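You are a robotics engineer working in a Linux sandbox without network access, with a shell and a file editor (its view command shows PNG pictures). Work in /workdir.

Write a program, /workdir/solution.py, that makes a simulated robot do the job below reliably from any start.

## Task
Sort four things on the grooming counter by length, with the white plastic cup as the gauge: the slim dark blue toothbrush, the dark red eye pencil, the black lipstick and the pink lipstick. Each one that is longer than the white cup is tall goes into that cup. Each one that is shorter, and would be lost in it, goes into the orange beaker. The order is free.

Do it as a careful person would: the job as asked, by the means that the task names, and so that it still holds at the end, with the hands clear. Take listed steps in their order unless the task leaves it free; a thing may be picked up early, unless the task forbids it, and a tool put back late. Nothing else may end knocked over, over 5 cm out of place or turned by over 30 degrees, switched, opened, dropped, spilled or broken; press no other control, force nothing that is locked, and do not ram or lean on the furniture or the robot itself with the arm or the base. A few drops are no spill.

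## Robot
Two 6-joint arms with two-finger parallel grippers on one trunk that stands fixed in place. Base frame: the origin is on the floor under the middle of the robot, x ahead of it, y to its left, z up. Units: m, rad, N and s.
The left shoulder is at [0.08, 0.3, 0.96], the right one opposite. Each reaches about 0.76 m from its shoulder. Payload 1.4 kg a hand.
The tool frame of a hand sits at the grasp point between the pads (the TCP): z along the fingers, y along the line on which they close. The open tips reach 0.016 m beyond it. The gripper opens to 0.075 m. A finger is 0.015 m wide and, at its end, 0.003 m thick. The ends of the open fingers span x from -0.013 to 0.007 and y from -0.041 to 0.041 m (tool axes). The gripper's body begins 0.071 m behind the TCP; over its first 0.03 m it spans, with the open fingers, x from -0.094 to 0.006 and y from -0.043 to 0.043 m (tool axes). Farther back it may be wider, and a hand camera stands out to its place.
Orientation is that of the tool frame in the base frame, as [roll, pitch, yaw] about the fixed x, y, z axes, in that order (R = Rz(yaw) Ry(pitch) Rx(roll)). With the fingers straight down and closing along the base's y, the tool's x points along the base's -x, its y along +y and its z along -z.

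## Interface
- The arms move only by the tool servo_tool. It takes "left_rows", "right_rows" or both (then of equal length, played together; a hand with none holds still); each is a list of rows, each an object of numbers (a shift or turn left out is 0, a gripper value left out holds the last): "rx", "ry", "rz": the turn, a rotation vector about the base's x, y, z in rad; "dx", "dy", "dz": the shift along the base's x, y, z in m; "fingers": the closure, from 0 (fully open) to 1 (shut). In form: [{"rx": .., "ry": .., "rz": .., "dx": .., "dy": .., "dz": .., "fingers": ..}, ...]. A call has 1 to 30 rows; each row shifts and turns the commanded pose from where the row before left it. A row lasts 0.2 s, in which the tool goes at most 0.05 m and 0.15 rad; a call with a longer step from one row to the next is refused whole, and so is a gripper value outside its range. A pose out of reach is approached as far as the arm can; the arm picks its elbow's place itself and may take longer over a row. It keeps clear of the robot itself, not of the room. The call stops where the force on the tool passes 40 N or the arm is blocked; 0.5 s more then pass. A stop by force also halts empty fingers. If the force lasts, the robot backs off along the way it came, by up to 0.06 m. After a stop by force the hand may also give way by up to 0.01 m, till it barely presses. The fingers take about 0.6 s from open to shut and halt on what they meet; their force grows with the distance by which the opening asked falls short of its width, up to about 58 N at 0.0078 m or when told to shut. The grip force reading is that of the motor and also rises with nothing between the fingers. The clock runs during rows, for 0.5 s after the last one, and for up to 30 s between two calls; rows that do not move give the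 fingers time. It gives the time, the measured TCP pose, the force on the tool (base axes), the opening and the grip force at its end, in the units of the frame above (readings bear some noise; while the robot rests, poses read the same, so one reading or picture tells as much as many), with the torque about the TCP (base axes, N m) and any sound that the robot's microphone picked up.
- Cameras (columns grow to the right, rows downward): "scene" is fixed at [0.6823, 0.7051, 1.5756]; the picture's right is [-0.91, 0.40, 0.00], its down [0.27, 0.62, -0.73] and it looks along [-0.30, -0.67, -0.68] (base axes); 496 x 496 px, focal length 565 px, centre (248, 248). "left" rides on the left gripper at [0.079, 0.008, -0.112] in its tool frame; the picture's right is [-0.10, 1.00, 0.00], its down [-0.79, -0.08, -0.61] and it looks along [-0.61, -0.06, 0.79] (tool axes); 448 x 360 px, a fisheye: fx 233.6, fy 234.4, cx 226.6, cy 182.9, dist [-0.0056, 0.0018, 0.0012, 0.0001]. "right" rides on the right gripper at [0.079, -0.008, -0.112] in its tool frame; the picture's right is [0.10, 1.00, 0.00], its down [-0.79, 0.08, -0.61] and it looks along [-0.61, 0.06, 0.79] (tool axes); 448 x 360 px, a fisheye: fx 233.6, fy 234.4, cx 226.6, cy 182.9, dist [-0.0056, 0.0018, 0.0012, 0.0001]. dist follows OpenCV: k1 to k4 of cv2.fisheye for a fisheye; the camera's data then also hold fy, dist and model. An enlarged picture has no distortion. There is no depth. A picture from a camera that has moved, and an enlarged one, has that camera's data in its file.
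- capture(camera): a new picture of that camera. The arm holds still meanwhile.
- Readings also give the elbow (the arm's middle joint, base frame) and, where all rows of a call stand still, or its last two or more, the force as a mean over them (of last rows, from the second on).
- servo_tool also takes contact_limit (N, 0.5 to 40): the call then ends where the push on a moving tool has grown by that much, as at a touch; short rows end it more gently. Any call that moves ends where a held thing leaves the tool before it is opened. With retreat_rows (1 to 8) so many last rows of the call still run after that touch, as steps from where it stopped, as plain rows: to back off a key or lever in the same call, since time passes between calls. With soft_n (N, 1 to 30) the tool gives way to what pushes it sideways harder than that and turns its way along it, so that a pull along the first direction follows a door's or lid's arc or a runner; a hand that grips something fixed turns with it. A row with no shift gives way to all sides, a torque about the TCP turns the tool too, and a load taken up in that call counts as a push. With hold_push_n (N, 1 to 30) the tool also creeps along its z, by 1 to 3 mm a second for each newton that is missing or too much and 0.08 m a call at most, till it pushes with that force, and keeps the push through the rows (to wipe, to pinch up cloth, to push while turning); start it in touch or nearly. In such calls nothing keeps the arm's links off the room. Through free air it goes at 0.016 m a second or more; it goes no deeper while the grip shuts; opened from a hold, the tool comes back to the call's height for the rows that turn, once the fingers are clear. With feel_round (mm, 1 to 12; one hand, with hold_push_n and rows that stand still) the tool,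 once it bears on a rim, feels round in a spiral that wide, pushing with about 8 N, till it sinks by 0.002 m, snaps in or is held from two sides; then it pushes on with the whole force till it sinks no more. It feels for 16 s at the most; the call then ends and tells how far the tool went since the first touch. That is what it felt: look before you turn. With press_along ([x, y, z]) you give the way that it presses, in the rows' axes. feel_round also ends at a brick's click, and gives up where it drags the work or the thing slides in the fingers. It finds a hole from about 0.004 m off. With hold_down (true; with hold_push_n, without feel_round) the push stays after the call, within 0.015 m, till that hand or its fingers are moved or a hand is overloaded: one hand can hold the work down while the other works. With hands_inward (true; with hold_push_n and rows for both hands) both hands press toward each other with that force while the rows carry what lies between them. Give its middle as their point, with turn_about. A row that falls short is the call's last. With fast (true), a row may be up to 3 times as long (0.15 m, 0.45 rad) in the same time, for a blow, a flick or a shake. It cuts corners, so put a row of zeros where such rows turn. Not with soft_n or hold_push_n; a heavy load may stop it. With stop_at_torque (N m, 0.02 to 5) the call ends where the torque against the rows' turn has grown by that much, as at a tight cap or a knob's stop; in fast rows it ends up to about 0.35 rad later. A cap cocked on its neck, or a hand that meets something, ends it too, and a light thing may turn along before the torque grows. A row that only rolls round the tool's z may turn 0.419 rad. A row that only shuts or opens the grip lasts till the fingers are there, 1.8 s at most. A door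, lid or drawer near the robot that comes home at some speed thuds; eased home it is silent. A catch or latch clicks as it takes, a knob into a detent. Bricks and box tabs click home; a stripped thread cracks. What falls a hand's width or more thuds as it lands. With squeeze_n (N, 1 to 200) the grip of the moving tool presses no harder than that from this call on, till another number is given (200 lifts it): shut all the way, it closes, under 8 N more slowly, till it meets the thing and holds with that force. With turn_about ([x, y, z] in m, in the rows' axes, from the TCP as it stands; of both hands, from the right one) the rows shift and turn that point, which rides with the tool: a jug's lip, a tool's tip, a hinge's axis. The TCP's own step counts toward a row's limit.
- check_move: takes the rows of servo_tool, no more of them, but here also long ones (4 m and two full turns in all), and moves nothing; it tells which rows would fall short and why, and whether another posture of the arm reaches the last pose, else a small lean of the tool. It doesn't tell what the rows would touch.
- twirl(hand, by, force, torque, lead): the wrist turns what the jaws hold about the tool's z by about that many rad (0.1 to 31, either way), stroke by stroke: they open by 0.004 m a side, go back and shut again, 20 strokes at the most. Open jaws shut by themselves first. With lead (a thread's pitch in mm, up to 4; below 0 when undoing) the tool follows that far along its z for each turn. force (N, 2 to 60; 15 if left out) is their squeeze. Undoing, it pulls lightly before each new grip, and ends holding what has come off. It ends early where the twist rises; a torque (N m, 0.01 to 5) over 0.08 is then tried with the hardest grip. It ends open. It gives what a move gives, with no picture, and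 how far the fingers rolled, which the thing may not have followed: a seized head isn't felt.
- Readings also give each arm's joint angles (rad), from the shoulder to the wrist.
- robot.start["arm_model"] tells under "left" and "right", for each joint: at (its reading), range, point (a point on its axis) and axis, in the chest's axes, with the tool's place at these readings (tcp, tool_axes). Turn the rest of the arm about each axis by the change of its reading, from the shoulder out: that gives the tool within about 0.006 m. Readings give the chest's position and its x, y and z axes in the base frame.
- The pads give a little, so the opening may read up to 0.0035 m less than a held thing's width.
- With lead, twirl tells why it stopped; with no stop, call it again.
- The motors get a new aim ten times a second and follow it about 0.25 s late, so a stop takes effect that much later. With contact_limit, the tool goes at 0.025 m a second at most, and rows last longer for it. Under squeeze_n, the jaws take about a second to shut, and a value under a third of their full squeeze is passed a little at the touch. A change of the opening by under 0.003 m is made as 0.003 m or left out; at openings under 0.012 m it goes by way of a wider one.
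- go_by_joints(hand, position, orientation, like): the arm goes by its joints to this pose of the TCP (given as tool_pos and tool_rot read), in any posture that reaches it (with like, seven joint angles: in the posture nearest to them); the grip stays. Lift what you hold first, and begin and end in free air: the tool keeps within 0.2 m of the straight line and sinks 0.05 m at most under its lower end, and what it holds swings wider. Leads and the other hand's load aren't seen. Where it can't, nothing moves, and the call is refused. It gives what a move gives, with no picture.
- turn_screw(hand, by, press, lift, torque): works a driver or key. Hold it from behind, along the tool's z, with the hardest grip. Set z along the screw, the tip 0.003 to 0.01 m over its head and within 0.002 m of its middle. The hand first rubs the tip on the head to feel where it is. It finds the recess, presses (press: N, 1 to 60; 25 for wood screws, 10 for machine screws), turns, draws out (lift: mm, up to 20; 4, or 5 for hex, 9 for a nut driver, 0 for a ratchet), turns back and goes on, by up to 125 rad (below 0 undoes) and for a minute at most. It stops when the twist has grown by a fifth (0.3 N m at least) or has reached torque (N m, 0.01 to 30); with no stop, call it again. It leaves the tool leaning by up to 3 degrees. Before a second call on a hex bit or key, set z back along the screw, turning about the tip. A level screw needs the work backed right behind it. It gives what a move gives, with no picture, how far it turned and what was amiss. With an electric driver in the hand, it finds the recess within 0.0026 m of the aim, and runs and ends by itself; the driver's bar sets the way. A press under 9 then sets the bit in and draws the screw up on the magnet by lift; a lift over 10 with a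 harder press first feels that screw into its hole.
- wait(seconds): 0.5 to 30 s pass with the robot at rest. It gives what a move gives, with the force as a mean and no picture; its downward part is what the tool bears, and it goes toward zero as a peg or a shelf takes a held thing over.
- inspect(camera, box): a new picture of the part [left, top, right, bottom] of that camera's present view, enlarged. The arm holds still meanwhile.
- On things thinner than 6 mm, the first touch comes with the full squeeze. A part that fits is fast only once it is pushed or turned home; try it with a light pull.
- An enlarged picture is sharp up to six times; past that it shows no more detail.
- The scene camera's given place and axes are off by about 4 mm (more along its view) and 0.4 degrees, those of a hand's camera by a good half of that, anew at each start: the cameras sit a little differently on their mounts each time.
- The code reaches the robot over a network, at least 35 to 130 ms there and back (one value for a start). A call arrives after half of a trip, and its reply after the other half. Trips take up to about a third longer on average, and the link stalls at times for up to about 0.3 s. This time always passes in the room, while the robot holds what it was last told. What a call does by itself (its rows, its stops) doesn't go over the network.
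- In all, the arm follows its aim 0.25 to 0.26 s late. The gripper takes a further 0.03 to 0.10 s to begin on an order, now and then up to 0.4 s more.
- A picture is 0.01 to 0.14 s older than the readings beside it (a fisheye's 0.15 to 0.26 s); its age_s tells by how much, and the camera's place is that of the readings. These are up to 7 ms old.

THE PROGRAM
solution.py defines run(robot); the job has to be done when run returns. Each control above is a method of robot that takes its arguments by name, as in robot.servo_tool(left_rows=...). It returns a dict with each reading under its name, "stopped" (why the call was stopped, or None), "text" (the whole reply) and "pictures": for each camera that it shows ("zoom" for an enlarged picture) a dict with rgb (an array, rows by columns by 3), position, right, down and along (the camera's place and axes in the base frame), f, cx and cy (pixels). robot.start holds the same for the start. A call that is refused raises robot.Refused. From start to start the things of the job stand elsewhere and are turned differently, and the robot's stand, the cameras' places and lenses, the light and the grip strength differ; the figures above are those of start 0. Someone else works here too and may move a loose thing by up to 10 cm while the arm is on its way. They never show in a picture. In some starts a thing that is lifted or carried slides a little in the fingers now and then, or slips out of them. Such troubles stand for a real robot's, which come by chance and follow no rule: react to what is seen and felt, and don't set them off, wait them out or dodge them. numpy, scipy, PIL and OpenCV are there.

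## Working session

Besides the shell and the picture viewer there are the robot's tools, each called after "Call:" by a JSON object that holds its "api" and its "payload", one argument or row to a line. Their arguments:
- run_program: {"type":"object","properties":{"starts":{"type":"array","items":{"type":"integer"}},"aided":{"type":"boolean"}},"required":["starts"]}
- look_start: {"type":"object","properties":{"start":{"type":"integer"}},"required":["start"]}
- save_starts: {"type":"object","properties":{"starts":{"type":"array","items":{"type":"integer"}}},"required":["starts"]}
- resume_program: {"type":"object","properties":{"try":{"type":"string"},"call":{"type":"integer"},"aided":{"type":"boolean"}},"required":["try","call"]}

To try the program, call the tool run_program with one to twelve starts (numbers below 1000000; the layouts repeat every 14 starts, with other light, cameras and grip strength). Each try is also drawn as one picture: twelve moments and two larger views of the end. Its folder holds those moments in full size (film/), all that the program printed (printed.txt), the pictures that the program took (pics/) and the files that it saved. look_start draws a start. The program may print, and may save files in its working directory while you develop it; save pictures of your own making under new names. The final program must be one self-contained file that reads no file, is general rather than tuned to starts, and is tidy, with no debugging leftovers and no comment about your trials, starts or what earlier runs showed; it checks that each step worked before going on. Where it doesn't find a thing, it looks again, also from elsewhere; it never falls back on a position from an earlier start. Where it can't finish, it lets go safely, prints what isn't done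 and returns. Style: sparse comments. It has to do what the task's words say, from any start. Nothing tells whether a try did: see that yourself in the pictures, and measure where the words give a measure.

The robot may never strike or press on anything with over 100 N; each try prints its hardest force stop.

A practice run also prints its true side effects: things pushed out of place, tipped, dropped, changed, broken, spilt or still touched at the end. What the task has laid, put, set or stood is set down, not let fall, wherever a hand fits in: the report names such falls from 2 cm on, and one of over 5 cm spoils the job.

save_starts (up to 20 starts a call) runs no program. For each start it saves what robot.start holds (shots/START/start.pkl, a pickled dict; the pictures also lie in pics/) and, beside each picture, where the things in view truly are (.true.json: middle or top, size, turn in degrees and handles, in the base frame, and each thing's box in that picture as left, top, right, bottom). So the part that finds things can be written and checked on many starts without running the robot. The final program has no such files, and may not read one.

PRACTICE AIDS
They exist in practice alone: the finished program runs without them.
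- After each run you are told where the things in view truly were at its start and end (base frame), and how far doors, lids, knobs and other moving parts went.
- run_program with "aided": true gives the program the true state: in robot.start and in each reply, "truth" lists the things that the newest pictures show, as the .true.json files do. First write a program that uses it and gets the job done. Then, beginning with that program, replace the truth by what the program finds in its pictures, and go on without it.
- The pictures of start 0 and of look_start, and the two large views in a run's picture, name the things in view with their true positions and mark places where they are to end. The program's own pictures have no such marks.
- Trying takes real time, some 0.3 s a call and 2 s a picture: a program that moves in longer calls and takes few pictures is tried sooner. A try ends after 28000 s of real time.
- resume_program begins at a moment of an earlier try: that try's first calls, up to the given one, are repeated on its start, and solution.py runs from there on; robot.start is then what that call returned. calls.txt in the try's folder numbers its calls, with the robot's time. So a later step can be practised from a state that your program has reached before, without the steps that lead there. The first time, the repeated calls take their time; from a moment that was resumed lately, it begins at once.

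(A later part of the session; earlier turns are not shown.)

```bash
cd /workdir; cat src/p1.py src/p2.py
```

```text
"""Sorts the grooming things by length: those longer than the white cup is tall go into it, the rest into the beaker.

One Kalman filter holds the things' poses and the errors of arms and cameras, and is corrected by fitting outlines
to every picture. Grasps, insertions and paths are searched anew against that model before each step.
"""
from dataclasses import dataclass

import cv2
import numpy as np
from scipy.spatial.transform import Rotation

X, Y, Z = np.eye(3)
TOP = 0.85
OPENING = 0.075


# ---------------------------------------------------------------- geometry

def unit(v):
    return v / col(norm(v) + 1e-12)


def dot(a, b):
    return np.einsum("...k,...k", a, b)


def norm(v):
    return np.sqrt(dot(v, v))


def col(v):
    return np.asarray(v, float)[..., None]


def ramp(x, low, high):
    return np.clip((x - low) / (high - low), 0, 1)


def turn(vector):
    vector = np.asarray(vector, float)
    return Rotation.from_rotvec(vector.reshape(-1, 3)).as_matrix().reshape(vector.shape + (3,))


def about(axis, angle):
    return turn(col(angle) * axis)


def rotvec(R):
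    return Rotation.from_matrix(R.reshape(-1, 3, 3)).as_rotvec().reshape(R.shape[:-1])


def flip(R):
    return np.swapaxes(R, -1, -2)


def apply(R, v):
    return (R @ col(v))[..., 0]


def level(heading):
    return col(np.cos(heading)) * X + col(np.sin(heading)) * Y


def across(axis):
    first = unit(np.cross(axis, [0.31, 0.52, 0.8]))
    return first, unit(np.cross(axis, first))


def facing(heading, pitch, roll=0.0):
    """Tool orientation with the fingers pitched outward from straight down."""
    return about(Z, heading) @ about(Y, np.pi - np.asarray(pitch)) @ about(Z, roll)


def resample(rows, at, to):
    return np.stack([np.interp(to, at, column) for column in rows.T], 1)


def minimise(cost, low, high, rng, seeds=None, count=400, rounds=6, spread=0.15):
    """Random search that narrows in on its best samples; cost takes rows of parameters."""
    low, high = np.array(low, float), np.array(high, float)
    points = rng.uniform(low, high, (3 * count, len(low))) if seeds is None else np.atleast_2d(seeds)
    values = cost(points)
    for k in range(rounds):
        best = np.argsort(values)[:max(3, count // (10 + 8 * k))]
        noise = rng.normal(0, spread * 0.65 ** k, (count, len(low))) * (rng.random((count, len(low))) < 0.7)
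        fresh = np.clip(points[rng.choice(best, count)] + noise * (high - low), low, high)
        points, values = np.vstack([points[best], fresh]), np.r_[values[best], cost(fresh)]
    return points[values.argmin()], values.min()


# ---------------------------------------------------------------- the arm's build

UPPER, FORE, BEND, WRIST = 0.264, np.hypot(0.245, 0.06), np.arctan2(0.06, 0.245), 0.074
WRIST_TO_TCP = np.array([0.044, 0, 0.1663])
FLANGE = about(Y, np.pi / 2)
JOINT_LOW = np.array([-2.5, -1.53, 0.38, -1.536, 0.035, -2.059])
JOINT_HIGH = np.array([2.5, 2.059, 3.05, 1.536, 3.107, 2.059])
FINGER_TIP = np.array([[0.007, 0.016], [-0.008, 0.016]])
# The finger's outline in the hand camera: x, distance outward from the pad, z.
FINGER_EDGE = np.array([[6.5, 21.8, -49], [6.5, 6.7, -13], [6.5, 1.9, 13.5], [4, 0, 15.2], [-8, 0, 13.2],
                        [-25, 0, -10.1], [-50, 0, -48.9]]) / 1000


def root(side):
    return np.array([0.06, 0.3 * side, 0.96])


def forward(side, q):
    """TCP position and orientation, and a point on each joint's axis with that axis."""
    heading = about(Z, -side * q[..., 0])
    fore = heading @ about(Y, q[..., 1] + q[..., 2] - np.pi / 2)
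    wrist = fore @ about(Y, q[..., 3])
    link = wrist @ about(Z, side * (q[..., 4] - np.pi / 2))
    R = link @ about(X, -side * q[..., 5]) @ FLANGE
    shoulder = root(side) + 0.02 * heading[..., 0]
    elbow = shoulder + UPPER * (heading @ about(Y, q[..., 1]))[..., 2]
    joint = elbow + fore @ [0.245, 0, 0.06]
    centre = joint + WRIST * wrist[..., 0]
    points = np.stack([shoulder - 0.02 * heading[..., 0], shoulder, elbow, joint, centre, centre], -2)
    axes = np.stack([-side * heading[..., 2], *[heading[..., 1]] * 3, side * wrist[..., 2], -side * link[..., 0]], -2)
    return centre + R @ WRIST_TO_TCP, R, points, axes


def inverse(side, p, R):
    """Joint angles; past full stretch the elbow angle runs on below its limit."""
    centre = p - R @ WRIST_TO_TCP - root(side)
    heading = np.arctan2(centre[..., 1], centre[..., 0])
    M = about(Z, -heading) @ R @ FLANGE.T
    dip = np.arctan2(-M[..., 2, 0], M[..., 0, 0])
    r = norm(centre[..., :2]) - 0.02 - WRIST * np.cos(dip)
    z = centre[..., 2] + WRIST * np.sin(dip)
    c = (r * r + z * z - UPPER ** 2 - FORE ** 2) / (2 * UPPER * FORE)
    bend = np.arccos(np.clip(c, -1, 1)) - np.maximum(c - 1, 0)
    lift = np.arctan2(r, z) - np.arctan2(FORE * np.sin(bend), UPPER + FORE * np.cos(bend))
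    elbow = bend + BEND
    return np.stack([-side * heading, lift, elbow, dip - lift - elbow + np.pi / 2,
                     np.pi / 2 + side * np.arcsin(np.clip(M[..., 1, 0], -1, 1)),
                     -side * np.arctan2(-M[..., 1, 2], M[..., 1, 1])], -1)


def hand_balls():
    """Balls that fill the shut hand: x, y, z in the tool frame, radius, and how y moves with the opening."""
    fingers = []
    for z in (0.013, 0.007, 0.0, -0.008, -0.018, -0.03, -0.043, -0.056):
        half = np.interp(z, [-0.05, -0.013, 0.016], [0.012, 0.0045, 0.002])
        radius = max(half, 0.003)
        back = np.interp(z, [-0.06, -0.051, -0.036, 0.016], [-0.098, -0.088, -0.053, -0.008])
        for x in np.linspace(0.007 - radius, back + radius, 3 if z > 0.005 else 4):
            fingers += [(x, s * half, z, radius, s / 2) for s in (1, -1)]
    body = [(x, y, -0.075, 0.018, 0) for x in (-0.08, -0.044, -0.008) for y in (-0.03, 0, 0.03)]
    motor = [(-0.044, 0, z, 0.036, 0) for z in (-0.11, -0.145, -0.18)] + [(-0.075, 0, -0.103, 0.024, 0)]
    camera = [(0.087, 0, -0.122, 0.024, 0)] + [(x, 0, -0.126, 0.012, 0) for x in (0.0, 0.025, 0.05)]
    return np.array(fingers + body + motor + camera)


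HAND = hand_balls()
RADII = np.r_[HAND[:, 3], [0.045] * 12]
BEHIND_TIPS = np.r_[HAND[:, 2] < -0.025, [True] * 12]


def arm_balls(side, q, width):
    """Centres of the balls that fill hand and arm."""
    p, R, points, axes = forward(side, q)
    hand = HAND[:, :3] + col(col(width) * HAND[:, 4]) * Y
    steps = col([0.2, 0.4, 0.6, 0.8, 1.0])
    links = [points[..., [k], :] * (1 - steps) + points[..., [k + 1], :] * steps for k in (1, 2)]
    wrist = points[..., [4], :] + side * axes[..., [4], :] * col([0.03, 0.07])
    return np.concatenate([p[..., None, :] + hand @ flip(R), wrist, *links], -2)


def wrist_load(side, q):
    """Gravity's torque on each joint, by which the wrist sags."""
    p, R, points, axes = forward(side, q)
    weight = np.cross((p + R @ [-0.04, 0, -0.11])[..., None, :] - points, -6.9 * Z)
    weight[..., 3, :] += np.cross(points[..., 4, :] - points[..., 3, :], -6.1 * Z)
    return dot(weight, axes) * [0, 0, 0, 1, 1, 0]


# ---------------------------------------------------------------- the things

@dataclass(eq=False)
class Thing:
    """A solid of revolution; a part is (colour, from, its radius, to, its radius) along the axis from the foot."""
    name: str
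    length: float
    radius: float
    parts: list
    grip: tuple = ()
    wall: tuple = ()
    slot: slice = None
    foot: np.ndarray = None
    axis: np.ndarray = None
    known: bool = False
    seen: bool = False
    gone: bool = False
    place: object = None
    fell_at: np.ndarray = None

    @property
    def size(self):
        return self.length * norm(self.axis)

    @property
    def middle(self):
        return self.foot + self.axis * self.length / 2

    @property
    def lies(self):
        return bool(abs(unit(self.axis)[2]) < 0.3)

    @property
    def slim(self):
        return self.length > 15 * self.radius

    def contains(self, point):
        height = (point - self.foot)[..., 2]
        return (height < self.size) & (norm((point - self.foot)[..., :2]) < np.interp(height, [0, self.size], self.wall[:2]))

    def fell_near(self, vessel):
        return self.fell_at is not None and norm((self.fell_at - vessel.foot)[:2]) < 0.07 + self.length / 2


def make_things():
    return [
        Thing("white cup", 0.096, 0.0435, [("plain", 0.094, 0.0427, 0.096, 0.0427), ("plain", 0.002, 0.0323, 0.086, 0.039)],
              wall=(0.031, 0.040, 0.0035)),
        Thing("orange beaker", 0.08, 0.0445, [("orange", 0.0005, 0.0347, 0.08, 0.0447)], wall=(0.033, 0.043, 0.002)),
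        Thing("pink lipstick", 0.072, 0.01, [("pink", 0.0003, 0.0096, 0.0703, 0.0098)], (0.056, 0.063)),
        Thing("black lipstick", 0.072, 0.01, [("black", 0.0003, 0.0095, 0.0703, 0.0096)], (0.056, 0.063)),
        Thing("eye pencil", 0.13, 0.0037, [("red", 0, 0.0039, 0.119, 0.0039), ("wood", 0.12, 0.003, 0.126, 0.002)],
              (0.097, 0.109)),
        Thing("toothbrush", 0.186, 0.005, [("blue", 0.0035, 0.005, 0.0475, 0.0056), ("blue", 0.098, 0.0048, 0.155, 0.0026)],
              (0.1, 0.125)),
    ]


def distance_to(thing, points, solid=False):
    """Distance of points from a thing's surface, or from a vessel's wall unless that is taken as solid."""
    offset = points - thing.foot
    along = offset @ unit(thing.axis)
    out = np.sqrt(np.maximum(np.einsum("...k,...k", offset, offset) - along ** 2, 0))
    length = thing.size
    if thing.wall and not solid:
        low, high, half = thing.wall
        return np.hypot(out - low - (high - low) * ramp(along, 0, length), along - np.clip(along, 0, length)) - half
    out, beyond = out - thing.radius, np.abs(along - length / 2) - length / 2
    return np.hypot(np.maximum(out, 0), np.maximum(beyond, 0)) + np.minimum(np.maximum(out, beyond), 0)


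# ---------------------------------------------------------------- the filter and the arms

class Filter:
    def __init__(self, size=76):
        self.x, self.P, self.used = np.zeros(size), np.eye(size), 0

    def add(self, mean, sd):
        slot = slice(self.used, self.used + len(mean))
        self.used = slot.stop
        self.reset(slot, mean, np.diag(sd))
        return slot

    def reset(self, slot, mean, spread):
        self.P[slot], self.P[:, slot] = 0, 0
        self.x[slot] = mean
        self.loosen(slot, spread)

    def loosen(self, slot, spread):
        """Adds uncertainty; each row of spread is one standard deviation in some direction."""
        self.P[slot, slot] += spread.T @ spread + 1e-10 * np.eye(spread.shape[1])


class Arm:
    """Its errors in the filter: joint zeros (6), base shift and turn (6), wrist sag (2), camera mount (3)."""
    MEAN = np.array([0, 4, 0, 18, 0, 0, 3.5, 0, 0, 0, -8, 0, 5, 7.5, 0, 0, 0]) / 1000
    SD = np.array([7, 10, 10, 30, 25, 50, 5, 3.5, 3, 6, 6, 2, 3.5, 4.5, 2, 2, 2.5]) / 1000
    BACKLASH = np.array([-2.6, -0.7, -0.2, -0.3, -1.1, -0.7]) / 1000
    FRICTION = np.array([3.3, 12, 8, 7, 4, 5]) / 1000

    def __init__(self, robot, name, side, belief):
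        self.robot, self.name, self.side, self.belief = robot, name, side, belief
        self.slot = belief.add(self.MEAN, self.SD)
        self.errors = belief.x[self.slot]
        self.way = np.zeros(6)
        self.read(robot.start)
        self.aim = self.p, self.R

    def read(self, reply):
        self.p = np.array(reply[self.name + "_tool_pos"])
        self.R = Rotation.from_euler("xyz", reply[self.name + "_tool_rot"]).as_matrix()
        self.q = inverse(self.side, self.p, self.R)
        self.width = reply[self.name + "_width"]

    def offsets(self, q, way):
        return self.errors[:6] + wrist_load(self.side, q) * np.r_[0, 0, 0, self.errors[12:14], 0] + self.BACKLASH * way

    def tool(self):
        """Where the tool truly is."""
        p, R = forward(self.side, self.q + self.offsets(self.q, self.way))[:2]
        lean = turn(self.errors[9:12])
        return root(self.side) + self.errors[6:9] + lean @ (p - root(self.side)), lean @ R

    def joints_for(self, p, R):
        """The joint readings at which the tool truly has this pose."""
        lean = turn(self.errors[9:12])
        q = inverse(self.side, root(self.side) + (p - root(self.side) - self.errors[6:9]) @ lean, lean.T @ R)
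        return q - self.offsets(q, 0)

    def sensitivity(self, point):
        """How a point that rides on the tool shifts and turns with each error."""
        R, points, axes = forward(self.side, self.q)[1:]
        joints = np.hstack([np.cross(axes, point - points), axes])
        base = np.block([[np.eye(3), np.zeros((3, 3))], [np.cross(np.eye(3), point - root(self.side)), np.eye(3)]])
        sag = (joints * col(wrist_load(self.side, self.q)))[3:5]
        return np.vstack([joints, base, sag, np.hstack([R.T, np.zeros((3, 3))])]).T

    def balls(self):
        return arm_balls(self.side, inverse(self.side, *self.tool()), self.width)

    def play(self, rows, **options):
        """Runs rows; False if they were cut short."""
        for k in range(0, len(rows), 30):
            reply = self.robot.servo_tool(**{self.name + "_rows": rows[k:k + 30]}, **options)
            self.read(reply)
            if reply["stopped"] or any("out of reach" in key for key in reply):
                self.aim, self.way = (self.p, self.R), np.zeros(6)
                return False
        return True

    def follow(self, path, pace, relative=False):
        """Goes from where it is through these joint angles, leading each joint by the lag that its friction makes."""
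        path = np.vstack([self.q, np.clip(path, JOINT_LOW + 0.03, JOINT_HIGH - 0.03)])
        path = resample(path, np.arange(len(path)), np.linspace(0, len(path) - 1, 20 * len(path)))
        p, R = forward(self.side, path)[:2]
        effort = np.maximum(norm(np.diff(p, axis=0)), norm(rotvec(R[1:] @ flip(R[:-1]))) / 3.5)
        effort = np.r_[0, np.cumsum(effort + 1e-9)]
        t = np.linspace(0, 1, int(1.3 * effort[-1] / pace) + 3)
        path = resample(path, effort, effort[-1] * t * t * (3 - 2 * t))
        ways, turning = [self.way], path[0]
        for q in path[1:]:
            moved = np.abs(q - turning) > 0.0007
            ways.append(np.where(moved, np.sign(q - turning), ways[-1]))
            turning = np.where(moved, q, turning)
        p, R = forward(self.side, path + self.FRICTION * ways)[:2]
        p += 0.0012 * Z
        if relative:
            p += self.aim[0] - p[0]
        p[0], R[0] = self.aim
        rows = []
        for shift, spin in zip(np.diff(p, axis=0), rotvec(R[1:] @ flip(R[:-1]))):
            count = int(max(norm(shift) / 0.045, norm(spin) / 0.14)) + 1
            rows += [dict(zip(("dx", "dy", "dz", "rx", "ry", "rz"), (np.r_[shift, spin] / count).tolist()))] * count
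        self.aim, self.way = (p[-1], R[-1]), ways[-1]
        self.belief.loosen(self.slot, np.eye(17)[:6] * 0.0015 * min(1, np.sqrt(effort[-1] / 0.2)))
        return self.play(rows + [{}])

    def glide(self, p, R, pace=0.012, within=0.01):
        """Goes through these true poses, then corrects a miss of the last one by more than within."""
        path = self.joints_for(p, R).reshape(-1, 6)
        done = self.follow(path, pace)
        for _ in range(2):
            if done and norm(forward(self.side, path[-1])[0] - self.p) > within:
                done = self.follow(path[-1:], pace, relative=True)
        return done

    def shift(self, offset, pace=0.012):
        p, R = self.tool()
        return self.glide(p + col(np.linspace(0.2, 1, 5)) * offset, R, pace, np.inf)

    def open_to(self, width):
        return self.play([{"fingers": float(np.clip(1 - width / OPENING, 0, 1))}] + [{}])

    def shut(self):
        return self.play([{"fingers": 1.0}] + [{}] * 2, squeeze_n=20)


# ---------------------------------------------------------------- pictures

def sample(image, pixels):
    flat = pixels.reshape(-1, 2).astype(np.float32)
    grid = np.resize(flat, (len(flat) // 1000 + 1, 1000, 2))
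    values = cv2.remap(image, grid, None, cv2.INTER_LINEAR, borderMode=cv2.BORDER_REPLICATE)
    return values.reshape(-1, *image.shape[2:])[:len(flat)].reshape(pixels.shape[:-1] + image.shape[2:])


def outline(part, foot, axis, eye, sides, ends):
    """Points on a part's outline as seen from eye, their outward normals, places along the axis and radii."""
    colour, s0, r0, s1, r1 = part
    rim = s1 - s0 < r0 / 4
    sides *= not rim
    foot, axis = foot[..., None, :], axis[..., None, :]
    a, slope = unit(axis), (r1 - r0) / (s1 - s0)
    ray = foot + s0 * axis - eye
    height = dot(ray, a)
    away = ray - col(height) * a
    limb = np.arccos(np.clip((slope * height - r0) / (norm(away) + 1e-9), -1, 1))
    steps, arc = (np.arange(sides) + 0.5) / max(sides, 1), (2 * np.arange(ends) + 1) / ends - 1
    far, near = limb * arc, np.pi + (np.pi - limb) * arc
    angle = np.concatenate([limb + 0 * steps, -limb + 0 * steps, np.where(height > 0, far, near),
                            np.where(height + s1 - s0 < 0, far, near)], -1)
    share = np.r_[steps, steps, np.zeros(ends), np.ones(ends)]
    if colour == "plain" and not rim:
        angle, share = angle[..., :-ends], share[:-ends]
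    s, r = s0 + (s1 - s0) * share, r0 + (r1 - r0) * share
    radial = col(np.cos(angle)) * unit(away) + col(np.sin(angle)) * np.cross(a, unit(away))
    points = foot + col(s) * axis + col(r) * radial
    on_side = col(np.arange(len(s)) < 2 * sides)
    normals = unit(np.cross(np.where(on_side, a + slope * radial, np.cross(a, radial)), points - eye))
    return points, normals * col(np.sign(dot(normals, radial))), s, r


class View:
    """A picture, its colours relative to the counter's, and its camera's pose as the filter has it."""

    def __init__(self, picture, world, arm=None):
        self.world, self.arm = world, arm
        u, _, vt = np.linalg.svd(np.c_[picture["right"], picture["down"], picture["along"]])
        self.given = np.array(picture["position"], float), u @ vt
        self.focal = np.array([picture["f"], picture.get("fy", picture["f"])])
        self.centre = np.array([picture["cx"], picture["cy"]]) - 0.5
        self.fisheye = picture["dist"] if picture.get("model") == "fisheye" else None
        light = np.log(cv2.GaussianBlur(picture["rgb"].astype(np.float32), (0, 0), 0.7) + 8)
        self.tones = np.dstack([light[..., 0] - light[..., 1], light[..., 2] - light[..., 1], light.mean(2)])
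        self.shape = np.array(light.shape[1::-1])
        self.locate()
        if arm not in world.counter_tone:
            pixels = self.project(np.stack(np.mgrid[0.48:0.72:0.006, -0.45:0.45:0.006, TOP:TOP + 1], -1).reshape(-1, 3))
            tones = sample(self.tones, pixels[self.within(pixels)])
            world.counter_tone[arm] = np.median(tones[tones[:, 2] > np.percentile(tones[:, 2], 90) - 0.6], 0)
        self.tones -= world.counter_tone[arm]
        red, blue, light = cv2.split(self.tones)
        rose, tint = ramp(blue + 0.15 * red, 0, 0.08), np.hypot(red, blue)
        self.colours = {
            "pink": rose * ramp(red, 0.18, 0.32) * ramp(red, 0.62, 0.52),
            "red": rose * ramp(red + blue, 0.12, 0.26) * ramp(red, 0.04, 0.12) * ramp(light, -0.15, -0.35),
            "wood": ramp(red - blue, 0.08, 0.24) * ramp(blue, 0, -0.06),
            "orange": ramp(red, 0.2, 0.36) * ramp(-blue - 0.1 * red, 0, 0.06) * ramp(blue + 0.68 * red, 0, 0.06),
            "blue": ramp(blue - red, 0.25, 0.6) * ramp(blue, 0.15, 0.3),
            "black": ramp(light, -0.6, -1.0) * ramp(tint, 0.3, 0.2),
            "plain": ramp(tint, 0.26, 0.18) * ramp(light, -1.4, -1.0),
            "bare": ramp(tint, 0.13, 0.08) * ramp(light, -1.1, -0.8),
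        }
        # The direction of edges, as a doubled angle, and how plainly they run that way.
        scale = max(1.5, 0.0025 * self.focal[0] / (0.25 if arm else 1.0))
        smooth = cv2.GaussianBlur(self.tones, (0, 0), scale / 3)
        gx, gy = (cv2.Sobel(smooth, -1, *order) * scale / 8 for order in ((1, 0), (0, 1)))
        xx, yy, xy = (cv2.GaussianBlur(dot(a, b), (0, 0), scale) for a, b in ((gx, gx), (gy, gy), (gx, gy)))
        self.grain = np.dstack([xx - yy, 2 * xy]) / (xx + yy + 0.0008)[..., None]

    def locate(self):
        """Sets the camera's pose, and how it shifts and turns with each value in the filter."""
        x, (eye, axes) = self.world.belief.x, self.given
        self.slopes = np.zeros((6, len(x)))
        if self.arm:
            p, R = self.arm.tool()
            self.eye = p + R @ ((eye - self.arm.p) @ self.arm.R + self.arm.errors[14:])
            self.axes = R @ self.arm.R.T @ axes
            self.slopes[:, self.arm.slot] = self.arm.sensitivity(self.eye)
        else:
            self.eye, self.axes = eye + x[:3], turn(x[3:6]) @ axes
            self.slopes[:, :6] = np.eye(6)

    def project(self, points):
        d = (points - self.eye) @ self.axes
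        if self.fisheye is None:
            return d[..., :2] / np.maximum(d[..., 2:], 1e-2) * self.focal + self.centre
        r = np.hypot(d[..., 0], d[..., 1]) + 1e-12
        angle = np.arctan2(r, d[..., 2])
        bent = angle * np.polyval(np.r_[self.fisheye[::-1], 1], angle * angle)
        return d[..., :2] * col(bent / r) * self.focal + self.centre

    def within(self, pixels):
        inside = np.all((pixels > 3) & (pixels < self.shape - 4), -1)
        return inside if self.fisheye is None else inside & (norm(pixels - self.centre) < 240)

    def pixel(self, points):
        """How much of the room one pixel spans at these points."""
        return norm(points - self.eye) / self.focal[0]

    def shade(self):
        """Paints how far off the robot and each known thing stand at every pixel, to tell what they hide."""
        def depths(centres, radii, bias):
            image = np.full(self.shape[::-1], 9, np.float32)
            far = norm(centres - self.eye)
            pixels, sizes = self.project(centres), radii / self.pixel(centres) + 1.5
            for k in np.argsort(-far):
                if far[k] > 1.3 * radii[k] and np.abs(pixels[k]).max() < 3000:
                    cv2.circle(image, pixels[k].round().astype(int), round(sizes[k]), float(far[k] - bias), -1)
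            return image

        self.depth, self.nearest = {}, {}
        for arm in self.world.arms:
            centres = arm.balls()
            own = norm(centres - self.eye) < 0.07
            self.depth[arm] = depths(centres[~own], RADII[~own] + (0.001 if arm is self.arm else 0.004), 0.015)
        for thing in self.world.things:
            if thing.known:
                self.depth[thing] = depths(*thing_balls(thing), -0.004)

    def visible(self, points, pixels, itself=None):
        if itself not in self.nearest:
            self.nearest[itself] = np.min([image for owner, image in self.depth.items() if owner is not itself], 0)
        depth = self.nearest[itself]
        spot = np.clip(pixels.round().astype(int), 0, self.shape - 1)
        return self.within(pixels) & (norm(points - self.eye) < depth[spot[..., 1], spot[..., 0]])

    def support(self, thing, foot, axis, slack):
        """For poses of a thing: how much of its outline shows its colour, and how much of it is in sight."""
        found = sight = 0
        shares = np.sqrt([part[3] - part[1] + 8 * thing.radius * bool(thing.wall) for part in thing.parts])
        for part, share in zip(thing.parts, shares / shares.sum()):
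            points, normals, s, r = outline(part, foot, axis, self.eye, 5, 6 if thing.wall else 1)
            pixel = self.pixel(points)
            gap = 2.5 * pixel + slack
            inner = points - normals * col(np.minimum(gap, 0.85 * r))
            pixels = self.project(np.stack([inner, points + normals * col(gap)]))
            match, outside = sample(self.colours[part[0]], pixels)
            if part[0] == "plain":
                x, y = np.moveaxis(unit(pixels[1] - pixels[0]), -1, 0)
                match *= ramp(dot(sample(self.grain, pixels.mean(0)), np.stack([x * x - y * y, 2 * x * y], -1)), 0.2, 0.8)
            else:
                match *= 1 - outside * self.visible(inner, pixels[1], thing)
            weight = self.visible(inner, pixels[0], thing) * ramp(r / pixel, 0.3, 2) * share / len(r)
            found, sight = found + dot(weight, match), sight + weight.sum(-1)
        return found, sight

    def edges(self, colour, points, normals, reach):
        """Looks for the edge across each outline point: how far out it lies (px), its weight, and px per metre."""
        pixels = self.project(points)
        steps = (self.project(points[:, None] + 1e-4 * np.eye(3)) - pixels[:, None]) / 1e-4
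        tangent = np.einsum("nk,nkj->nj", np.cross(normals, unit(points - self.eye)), steps)
        outward = unit(tangent[:, ::-1] * [1, -1])
        outward *= col(np.sign(dot(outward, np.einsum("nk,nkj->nj", normals, steps))))
        t = np.arange(-int(3 * reach) - 4, int(3 * reach) + 4.1, 0.5)
        line = pixels[:, None] + outward[:, None] * col(t)
        tones = sample(self.tones, line) * np.float32([1.5, 1.5, 1])
        strength = norm(tones[:, 6:-2] - tones[:, 2:-6])
        if colour == "plain":
            strength *= 0.6
        else:
            match = sample(self.colours[colour], line)
            strength *= np.clip(match[:, :-8] - 0.8 * match[:, 8:], 0, 1)
        t = t[4:-4]
        votes = strength ** 3 * np.exp(-0.5 * (t / reach) ** 2)
        total = votes.sum(1) + 1e-12
        offset = votes @ t / total
        scatter = dot(votes, (t - col(offset)) ** 2) / total
        offset += 0.3 * (colour != "plain")
        weight = total / (total + 0.01) / (0.5 + scatter) / (1 + (offset / reach) ** 2)
        return offset, weight * self.within(pixels), np.einsum("nkj,nj->nk", steps, outward)

    def measure(self, thing, narrowing):
        """Rows for the filter from a thing's outline: slopes, offsets and weights."""
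        for part in [part for part in thing.parts if part[0] != "wood"]:
            points, normals, s, r = outline(part, thing.foot, thing.axis, self.eye, 10, 12 if thing.wall else 3)
            clear = self.visible(points, self.project(points + normals * col(2 * self.pixel(points))), thing)
            reach = np.clip(narrowing * 0.004 / self.pixel(thing.middle), 1.2, 7)
            offset, weight, gain = self.edges(part[0], points, normals, reach)
            slopes = -np.c_[gain, np.cross(points - self.eye, gain)] @ self.slopes
            slopes[:, thing.slot] += np.c_[gain, gain * col(s)]
            blur = 1 + (0.0006 / self.pixel(points)) ** 2
            yield slopes, offset, 0.3 * weight * clear * ramp(r / self.pixel(points), 0.3, 2) / blur

    def measure_fingers(self, narrowing):
        """Rows for the filter from the fingers' outline, which tell where the camera sits on the hand."""
        p, R = self.arm.tool()
        for side in (1, -1):
            corners = p + ((FINGER_EDGE + self.arm.width / 2 * Y) * [1, side, 1]) @ R.T
            shares = col([0.2, 0.5, 0.8])[:, None]
            points = (corners[:-1] + shares * np.diff(corners, axis=0)).reshape(-1, 3)
            normals = side * unit(np.cross(np.tile(np.diff(corners, axis=0), (3, 1)), self.eye - points))
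            offset, weight, gain = self.edges("black", points, normals, max(1.2, 6 * narrowing))
            slopes = np.zeros((len(points), len(self.world.belief.x)))
            slopes[:, self.arm.slot][:, 14:] = -gain @ R
            yield slopes, offset, 0.3 * weight


def thing_balls(thing):
    if not thing.wall:
        steps = np.linspace(thing.radius, thing.length - thing.radius, 24)
        return thing.foot + col(steps) * thing.axis, np.full(24, thing.radius)
    heights = np.linspace(0.006, thing.length - 0.006, 9)
    radii = np.interp(heights, [0, thing.length], thing.wall[:2]) - 0.003
    centres = thing.foot + col(heights) * thing.axis + col(radii) * level(np.linspace(0, 2 * np.pi, 28))[:, None]
    return centres.reshape(-1, 3), np.full(9 * 28, 0.006)
```

```bash
cd /workdir; cat src/p3.py
```

```text
# ---------------------------------------------------------------- the model of the counter

class World:
    """A thing's place is None on the counter, else the arm that holds it or the vessel that it is in."""
    CELL, CORNER, CELLS = 0.01, np.array([0.3, -0.75]), (70, 150)

    def __init__(self, robot):
        self.robot, self.rng = robot, np.random.default_rng(0)
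        self.belief = Filter()
        self.belief.add(np.zeros(6), [0.004] * 3 + [0.006] * 3)
        self.arms = [Arm(robot, "left", 1.0, self.belief), Arm(robot, "right", -1.0, self.belief)]
        self.things = make_things()
        self.cup, self.beaker, *self.items = self.things
        for thing in self.things:
            thing.slot = self.belief.add(np.r_[0, 0, 0, Z], [0.01] * 5 + [0.06])
            thing.foot, thing.axis = np.split(self.belief.x[thing.slot], 2)
        self.counter_tone, self.in_hand = {}, None
        self.survey, self.origin = [], {}
        self.edge = np.array([0.0, 0.0])
        self.clutter = np.zeros(self.CELLS)

    def put(self, thing, foot, axis, place=None):
        """Starts a thing's estimate afresh, as loose as its place leaves it; its size is kept."""
        along, slot = unit(thing.axis), thing.slot
        size_sd = np.sqrt(along @ self.belief.P[slot, slot][3:, 3:] @ along)
        a = unit(axis)
        spread = [np.r_[0, 0, 0, size_sd * a]]
        if place is not None:
            pivot = (place.tool()[0] - foot) @ a if isinstance(place, Arm) else thing.length / 2
            spread += [np.r_[0.004 * e, 0, 0, 0] for e in (X, Y, Z)] + [0.1 * np.r_[-pivot * e, e] for e in across(a)]
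        else:
            spread += [np.r_[sd * e, 0, 0, 0] for sd, e in zip((0.008, 0.008, 0.0004), (X, Y, Z))]
            spread += [0.1 * np.r_[-np.cross(Z, a) * thing.length / 2, np.cross(Z, a)]]
        self.belief.reset(slot, np.r_[foot, axis], np.array(spread))
        thing.known, thing.place = True, place

    def score(self, views, thing, foot, axis, place=None):
        """The share of the outline that fits; a small thing that may be anywhere needs more of it in sight."""
        found, sight = np.sum([view.support(thing, foot, axis, 0.002) for view in views], 0)
        return found / (sight + (0.2 if thing.wall or place else 0.5))

    def poses(self, thing, place, upright, params):
        """Foot and axis for rows of search parameters."""
        scale = norm(thing.axis)
        if isinstance(place, Arm):
            p, R = place.tool()
            axis = (col(np.sin(params[:, 2])) * X + col(np.cos(params[:, 2])) * Z) @ R.T
            return p - col(params[:, 0]) * axis + col(params[:, 1]) * np.cross(axis, R[:, 1]), axis * scale
        if place is not None:
            foot = place.foot + col(params[:, 0]) * level(params[:, 1]) + 0.008 * Z
            return foot, unit(Z + params[:, 2:] @ [X, Y]) * scale
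        spot = params[:, :2] @ [X, Y] + TOP * Z
        if upright:
            return spot, Z * scale + 0 * spot
        axis = level(params[:, 2]) * scale
        return spot + thing.radius * Z - axis * thing.length / 2, axis

    def search_counter(self, views, thing, upright, around, radius):
        low = np.maximum(around[:2] - radius, [0.38, -0.7])
        high = np.minimum(around[:2] + radius, [0.9, 0.7])
        colour, s0, _, s1, _ = thing.parts[0]
        z = TOP + ((s0 + s1) / 2 if upright else thing.radius)
        grid = np.stack(np.mgrid[low[0]:high[0]:0.003, low[1]:high[1]:0.003, z:z + 0.5], -1).reshape(-1, 3)
        hits = np.full(len(grid), 1e-6)
        for view in views:
            pixels = view.project(grid)
            hits += sample(view.colours[colour], pixels) * view.visible(grid, pixels, thing)
        count = 12000 if colour == "plain" else 2500 if upright else 6000
        heading = self.rng.uniform(-np.pi, np.pi, count)
        spots = grid[self.rng.choice(len(grid), count, p=hits ** 3 / (hits ** 3).sum())]
        if not upright:
            spots = spots + col(thing.length / 2 - self.rng.uniform(s0, s1, count)) * level(heading)
        seeds = np.c_[spots[:, :2], heading]
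        return self.refine(views, thing, None, upright, seeds, seeds.min(0) - 0.02, seeds.max(0) + 0.02, [0.008, 0.008, 0.1])

    def other_way(self, views, thing, foot, axis):
        """The best lying pose near this one with the ends swapped."""
        middle = foot + axis * thing.length / 2 + col(np.linspace(-0.05, 0.05, 51)) * axis
        seeds = np.c_[middle[:, :2], np.full(51, np.arctan2(-axis[1], -axis[0]))]
        return self.refine(views, thing, None, False, seeds, seeds.min(0) - 0.1, seeds.max(0) + 0.1, [0.003, 0.003, 0.03])

    def oddness(self, thing, place, foot, axis):
        """How unlikely poses are, whatever the pictures show."""
        middle = foot + axis * thing.length / 2
        stick = foot[:, None] + axis[:, None] * col(np.linspace(0.03, 0.97, 8) * thing.length)
        if isinstance(place, Arm):
            return 0.1 * ramp(norm(foot - thing.foot) + thing.length * norm(axis - thing.axis), 0.005, 0.05)
        if place is not None:
            return (30 * np.maximum(0.7 * thing.radius - distance_to(place, stick).min(1), 0)
                    + 0.1 * ramp(norm(middle - thing.middle), 0.003, 0.015) * (not thing.slim))
        reach = np.min([norm((middle - root(arm.side))[:, :2]) for arm in self.arms], 0)
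        value = 0.3 * ramp(reach, 0.72, 0.85) + 0.15 * (self.ground(middle) > 0) + (self.inset(middle) < -0.01)
        for vessel in (self.cup, self.beaker):
            if vessel.seen and not thing.wall:
                value += vessel.contains(stick).any(1)
        if thing.fell_at is not None:
            value += 0.2 * ramp(norm((middle - thing.fell_at)[:, :2]), 0.15, 0.5)
        if thing in self.origin:
            elsewhere = norm(middle - self.origin[thing]) > 0.6 * thing.length
            value += elsewhere * np.maximum(self.score(self.survey, thing, foot, axis) - 0.2, 0)
        return value

    def refine(self, views, thing, place, upright, seeds, low, high, steps):
        def cost(params):
            foot, axis = self.poses(thing, place, upright, params)
            return self.oddness(thing, place, foot, axis) - self.score(views, thing, foot, axis, place)

        params, value = minimise(cost, low, high, self.rng, seeds, 250, 5, np.array(steps) / np.subtract(high, low))
        foot, axis = self.poses(thing, place, upright, params[None])
        return -value, foot[0], axis[0], place

    def search_vessel(self, views, thing, vessel):
        low, high = [0, -4, -1.5, -1.5], [vessel.wall[0] - thing.radius, 4, 1.5, 1.5]
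        seeds = self.rng.uniform(low, high, (4000, 4)) * np.c_[np.ones((4000, 2)), np.tile(self.rng.random((4000, 1)), 2)]
        return self.refine(views, thing, vessel, False, seeds, low, high, [0.005, 0.3, 0.1, 0.1])

    def search_hand(self, views, thing):
        p, R = thing.place.tool()
        axis = unit(thing.axis) @ R
        angle = np.arctan2(axis[0], axis[2])
        now = np.array([(p - thing.foot) @ R @ axis, (thing.foot - p) @ R @ np.cross(axis, Y), angle])
        span = np.array([0.04, 0.012, 0.9])
        seeds = now + span * self.rng.uniform(-1, 1, (2000, 3)) * self.rng.random((2000, 1))
        return self.refine(views, thing, thing.place, False, seeds, now - span, now + span, [0.004, 0.002, 0.06])

    def search(self, views, thing, wide):
        """The thing's likeliest pose: score, foot, axis and place. A change of place has to show more plainly."""
        if isinstance(thing.place, Arm):
            return self.search_hand(views, thing)
        found = []
        if thing.place is None or wide:
            anywhere = not thing.known or wide and thing.place is None
            around, radius = (np.zeros(3), 2.0) if anywhere else (thing.middle, 0.14)
            stances = [True] if thing.wall else [False] if thing.slim else [True, False]
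            found += [self.search_counter(views, thing, upright, around, radius) for upright in stances]
            if thing.slim:
                found.append(self.other_way(views, thing, *found[0][1:3]))
        for vessel in (self.cup, self.beaker):
            if vessel is thing.place or wide and thing.fell_near(vessel):
                value, *pose = self.search_vessel(views, thing, vessel)
                found.append((value + 0.15 * (vessel is thing.place), *pose))
        return max(found, key=lambda result: result[0])

    def recheck(self, views, things, wide):
        """Confirms each thing where it is thought to be; seeks it if it is wanted or that place is plainly empty."""
        for view in views:
            view.shade()
        for thing in things:
            found, sight = np.sum([view.support(thing, thing.foot, thing.axis, 0.002) for view in views], 0) * thing.known
            now, held = self.score(views, thing, thing.foot, thing.axis, thing.place) * thing.known, isinstance(thing.place, Arm)
            thing.seen |= found > 0.45 * sight + 0.05
            if held or thing in wide or not thing.seen and (sight > 0.35 or not thing.known):
                value, foot, axis, place = self.search(views, thing, thing in wide)
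                if value > (max(0.25, now + 0.02) if held else max(0.42, now + (0.03 if thing in wide else 0.12))):
                    for content in self.items:
                        if content.place is thing:
                            content.foot += foot - thing.foot
                    self.put(thing, foot, axis, place)
                    thing.seen = True
                    for view in views:
                        view.shade()
            thing.gone = not thing.seen and found < 0.25 * sight - 0.1

    def align(self, view, things):
        """Finds the hand camera's pose roughly; gives the change of the filter's values that it takes."""
        P = self.belief.P
        spread = np.linalg.cholesky(view.slopes @ P @ view.slopes.T + 1e-12 * np.eye(6))
        view.shade()

        def cost(params):
            shift, R = params @ spread.T[:, :3], flip(turn(params @ spread.T[:, 3:]))
            return 0.008 * dot(params, params) - sum(
                view.support(t, view.eye + apply(R, t.foot - view.eye - shift), R @ t.axis, 0.004)[0] for t in things)

        seeds = np.vstack([np.zeros(6), self.rng.normal(0, 1.2, (1500, 6))])
        params = minimise(cost, [-4] * 6, [4] * 6, self.rng, seeds, 200, 4, 0.06)[0]
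        return P @ view.slopes.T @ np.linalg.solve(spread.T, params)

    def fit(self, views, start):
        """The filter's update from all outlines; start is the part of the present values that is only a guess."""
        belief = self.belief
        prior, information = belief.x - start, np.linalg.inv(belief.P)
        pairs = []
        for view in views:
            for thing in self.things:
                found, sight = view.support(thing, thing.foot, thing.axis, 0.004) if thing.seen else (0, 0)
                if found > 0.3 * sight + 0.03:
                    pairs.append((view, thing))
        for narrowing in (1, 0.8, 0.6, 0.4, 0.3, 0.2, 0.2):
            rows = [row for view, thing in pairs for row in view.measure(thing, narrowing)]
            rows += [row for view in views if view.arm and view.arm.width > 0.07 for row in view.measure_fingers(narrowing)]
            H = information + sum(slopes.T @ (slopes * col(weight)) for slopes, _, weight in rows)
            pull = information @ (prior - belief.x) + sum(slopes.T @ (offset * weight) for slopes, offset, weight in rows)
            belief.x += np.linalg.solve(H, pull)
            for view in views:
                view.locate()
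        belief.P = np.linalg.inv(H)

    def update(self, views, wide=()):
        """Takes in new pictures: first the fixed camera's, whose pose is the surest, then the hands'."""
        things = [t for t in self.things if not isinstance(t.place, Thing) or t in wide]
        for thing in self.things:
            thing.seen = False
            if isinstance(thing.place, Arm):
                p, R = thing.place.tool()
                self.put(thing, p + R @ self.in_hand[0], R @ self.in_hand[1], thing.place)
            self.belief.loosen(thing.slot, 0.0003 * np.eye(6)[:2])
        fixed = [view for view in views if not view.arm]
        guess = np.zeros_like(self.belief.x)
        if fixed:
            self.recheck(fixed, [t for t in things if not (t.known and t in wide)], wide)
            self.fit(fixed, guess)
        for view in views:
            if view.arm:
                view.locate()
                guess[view.arm.slot] = self.align(view, [t for t in things if t.known])[view.arm.slot]
        self.belief.x += guess
        for view in views:
            view.locate()
        self.recheck(views, things, wide)
        self.fit(views, guess)
        for thing in self.items:
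            if isinstance(thing.place, Arm):
                self.hold(thing, thing.place)

    def map_counter(self, views):
        """Finds the counter's front edge and how high other things stand; later searches discount what shows now."""
        self.survey, self.origin = views, {thing: thing.middle for thing in self.things if thing.known}
        along = np.linspace(-0.45, 0.45, 90)

        def cost(params):
            line = col(params[:, :1] + params[:, 1:] * along) * X + col(along) * Y + TOP * Z
            inner, outer = (views[0].project(line + d * X) for d in (0.005, -0.005))
            step = np.minimum(norm(sample(views[0].tones, inner) - sample(views[0].tones, outer)), 0.25)
            return -(step * sample(views[0].colours["bare"], inner) * views[0].visible(line, inner)).mean(1)

        self.edge = minimise(cost, [0.35, -0.15], [0.55, 0.15], self.rng)[0]
        cells = np.stack(np.indices(self.CELLS), -1) * self.CELL + self.CORNER
        points = (cells @ [X, Y])[:, :, None] + col(TOP + np.arange(12) * 0.02) * Z
        bare = other = False
        for view in views:
            pixels = view.project(points)
            visible, match = view.visible(points, pixels), sample(view.colours["bare"], pixels)
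            bare, other = bare | visible & (match > 0.6), other | visible & (match < 0.3)
        height = 0.02 * np.cumprod(other & ~bare, 2).sum(2) * (self.inset(points[:, :, 0]) > 0.02)
        for thing in self.things:
            if thing.known:
                height[distance_to(thing, points[:, :, 0]) < (0.03 if thing.wall else 0.015)] = 0
        self.clutter = cv2.dilate(height, np.ones((3, 3)))

    def inset(self, points):
        """How far points lie behind the counter's front edge."""
        return points[..., 0] - self.edge[0] - self.edge[1] * points[..., 1]

    def ground(self, points):
        cell = np.clip(((points[..., :2] - self.CORNER) / self.CELL + 0.5).astype(int), 0, np.subtract(self.CELLS, 1))
        return self.clutter[cell[..., 0], cell[..., 1]]

    def hold(self, thing, arm):
        p, R = arm.tool()
        thing.place, self.in_hand = arm, ((thing.foot - p) @ R, thing.axis @ R)
```

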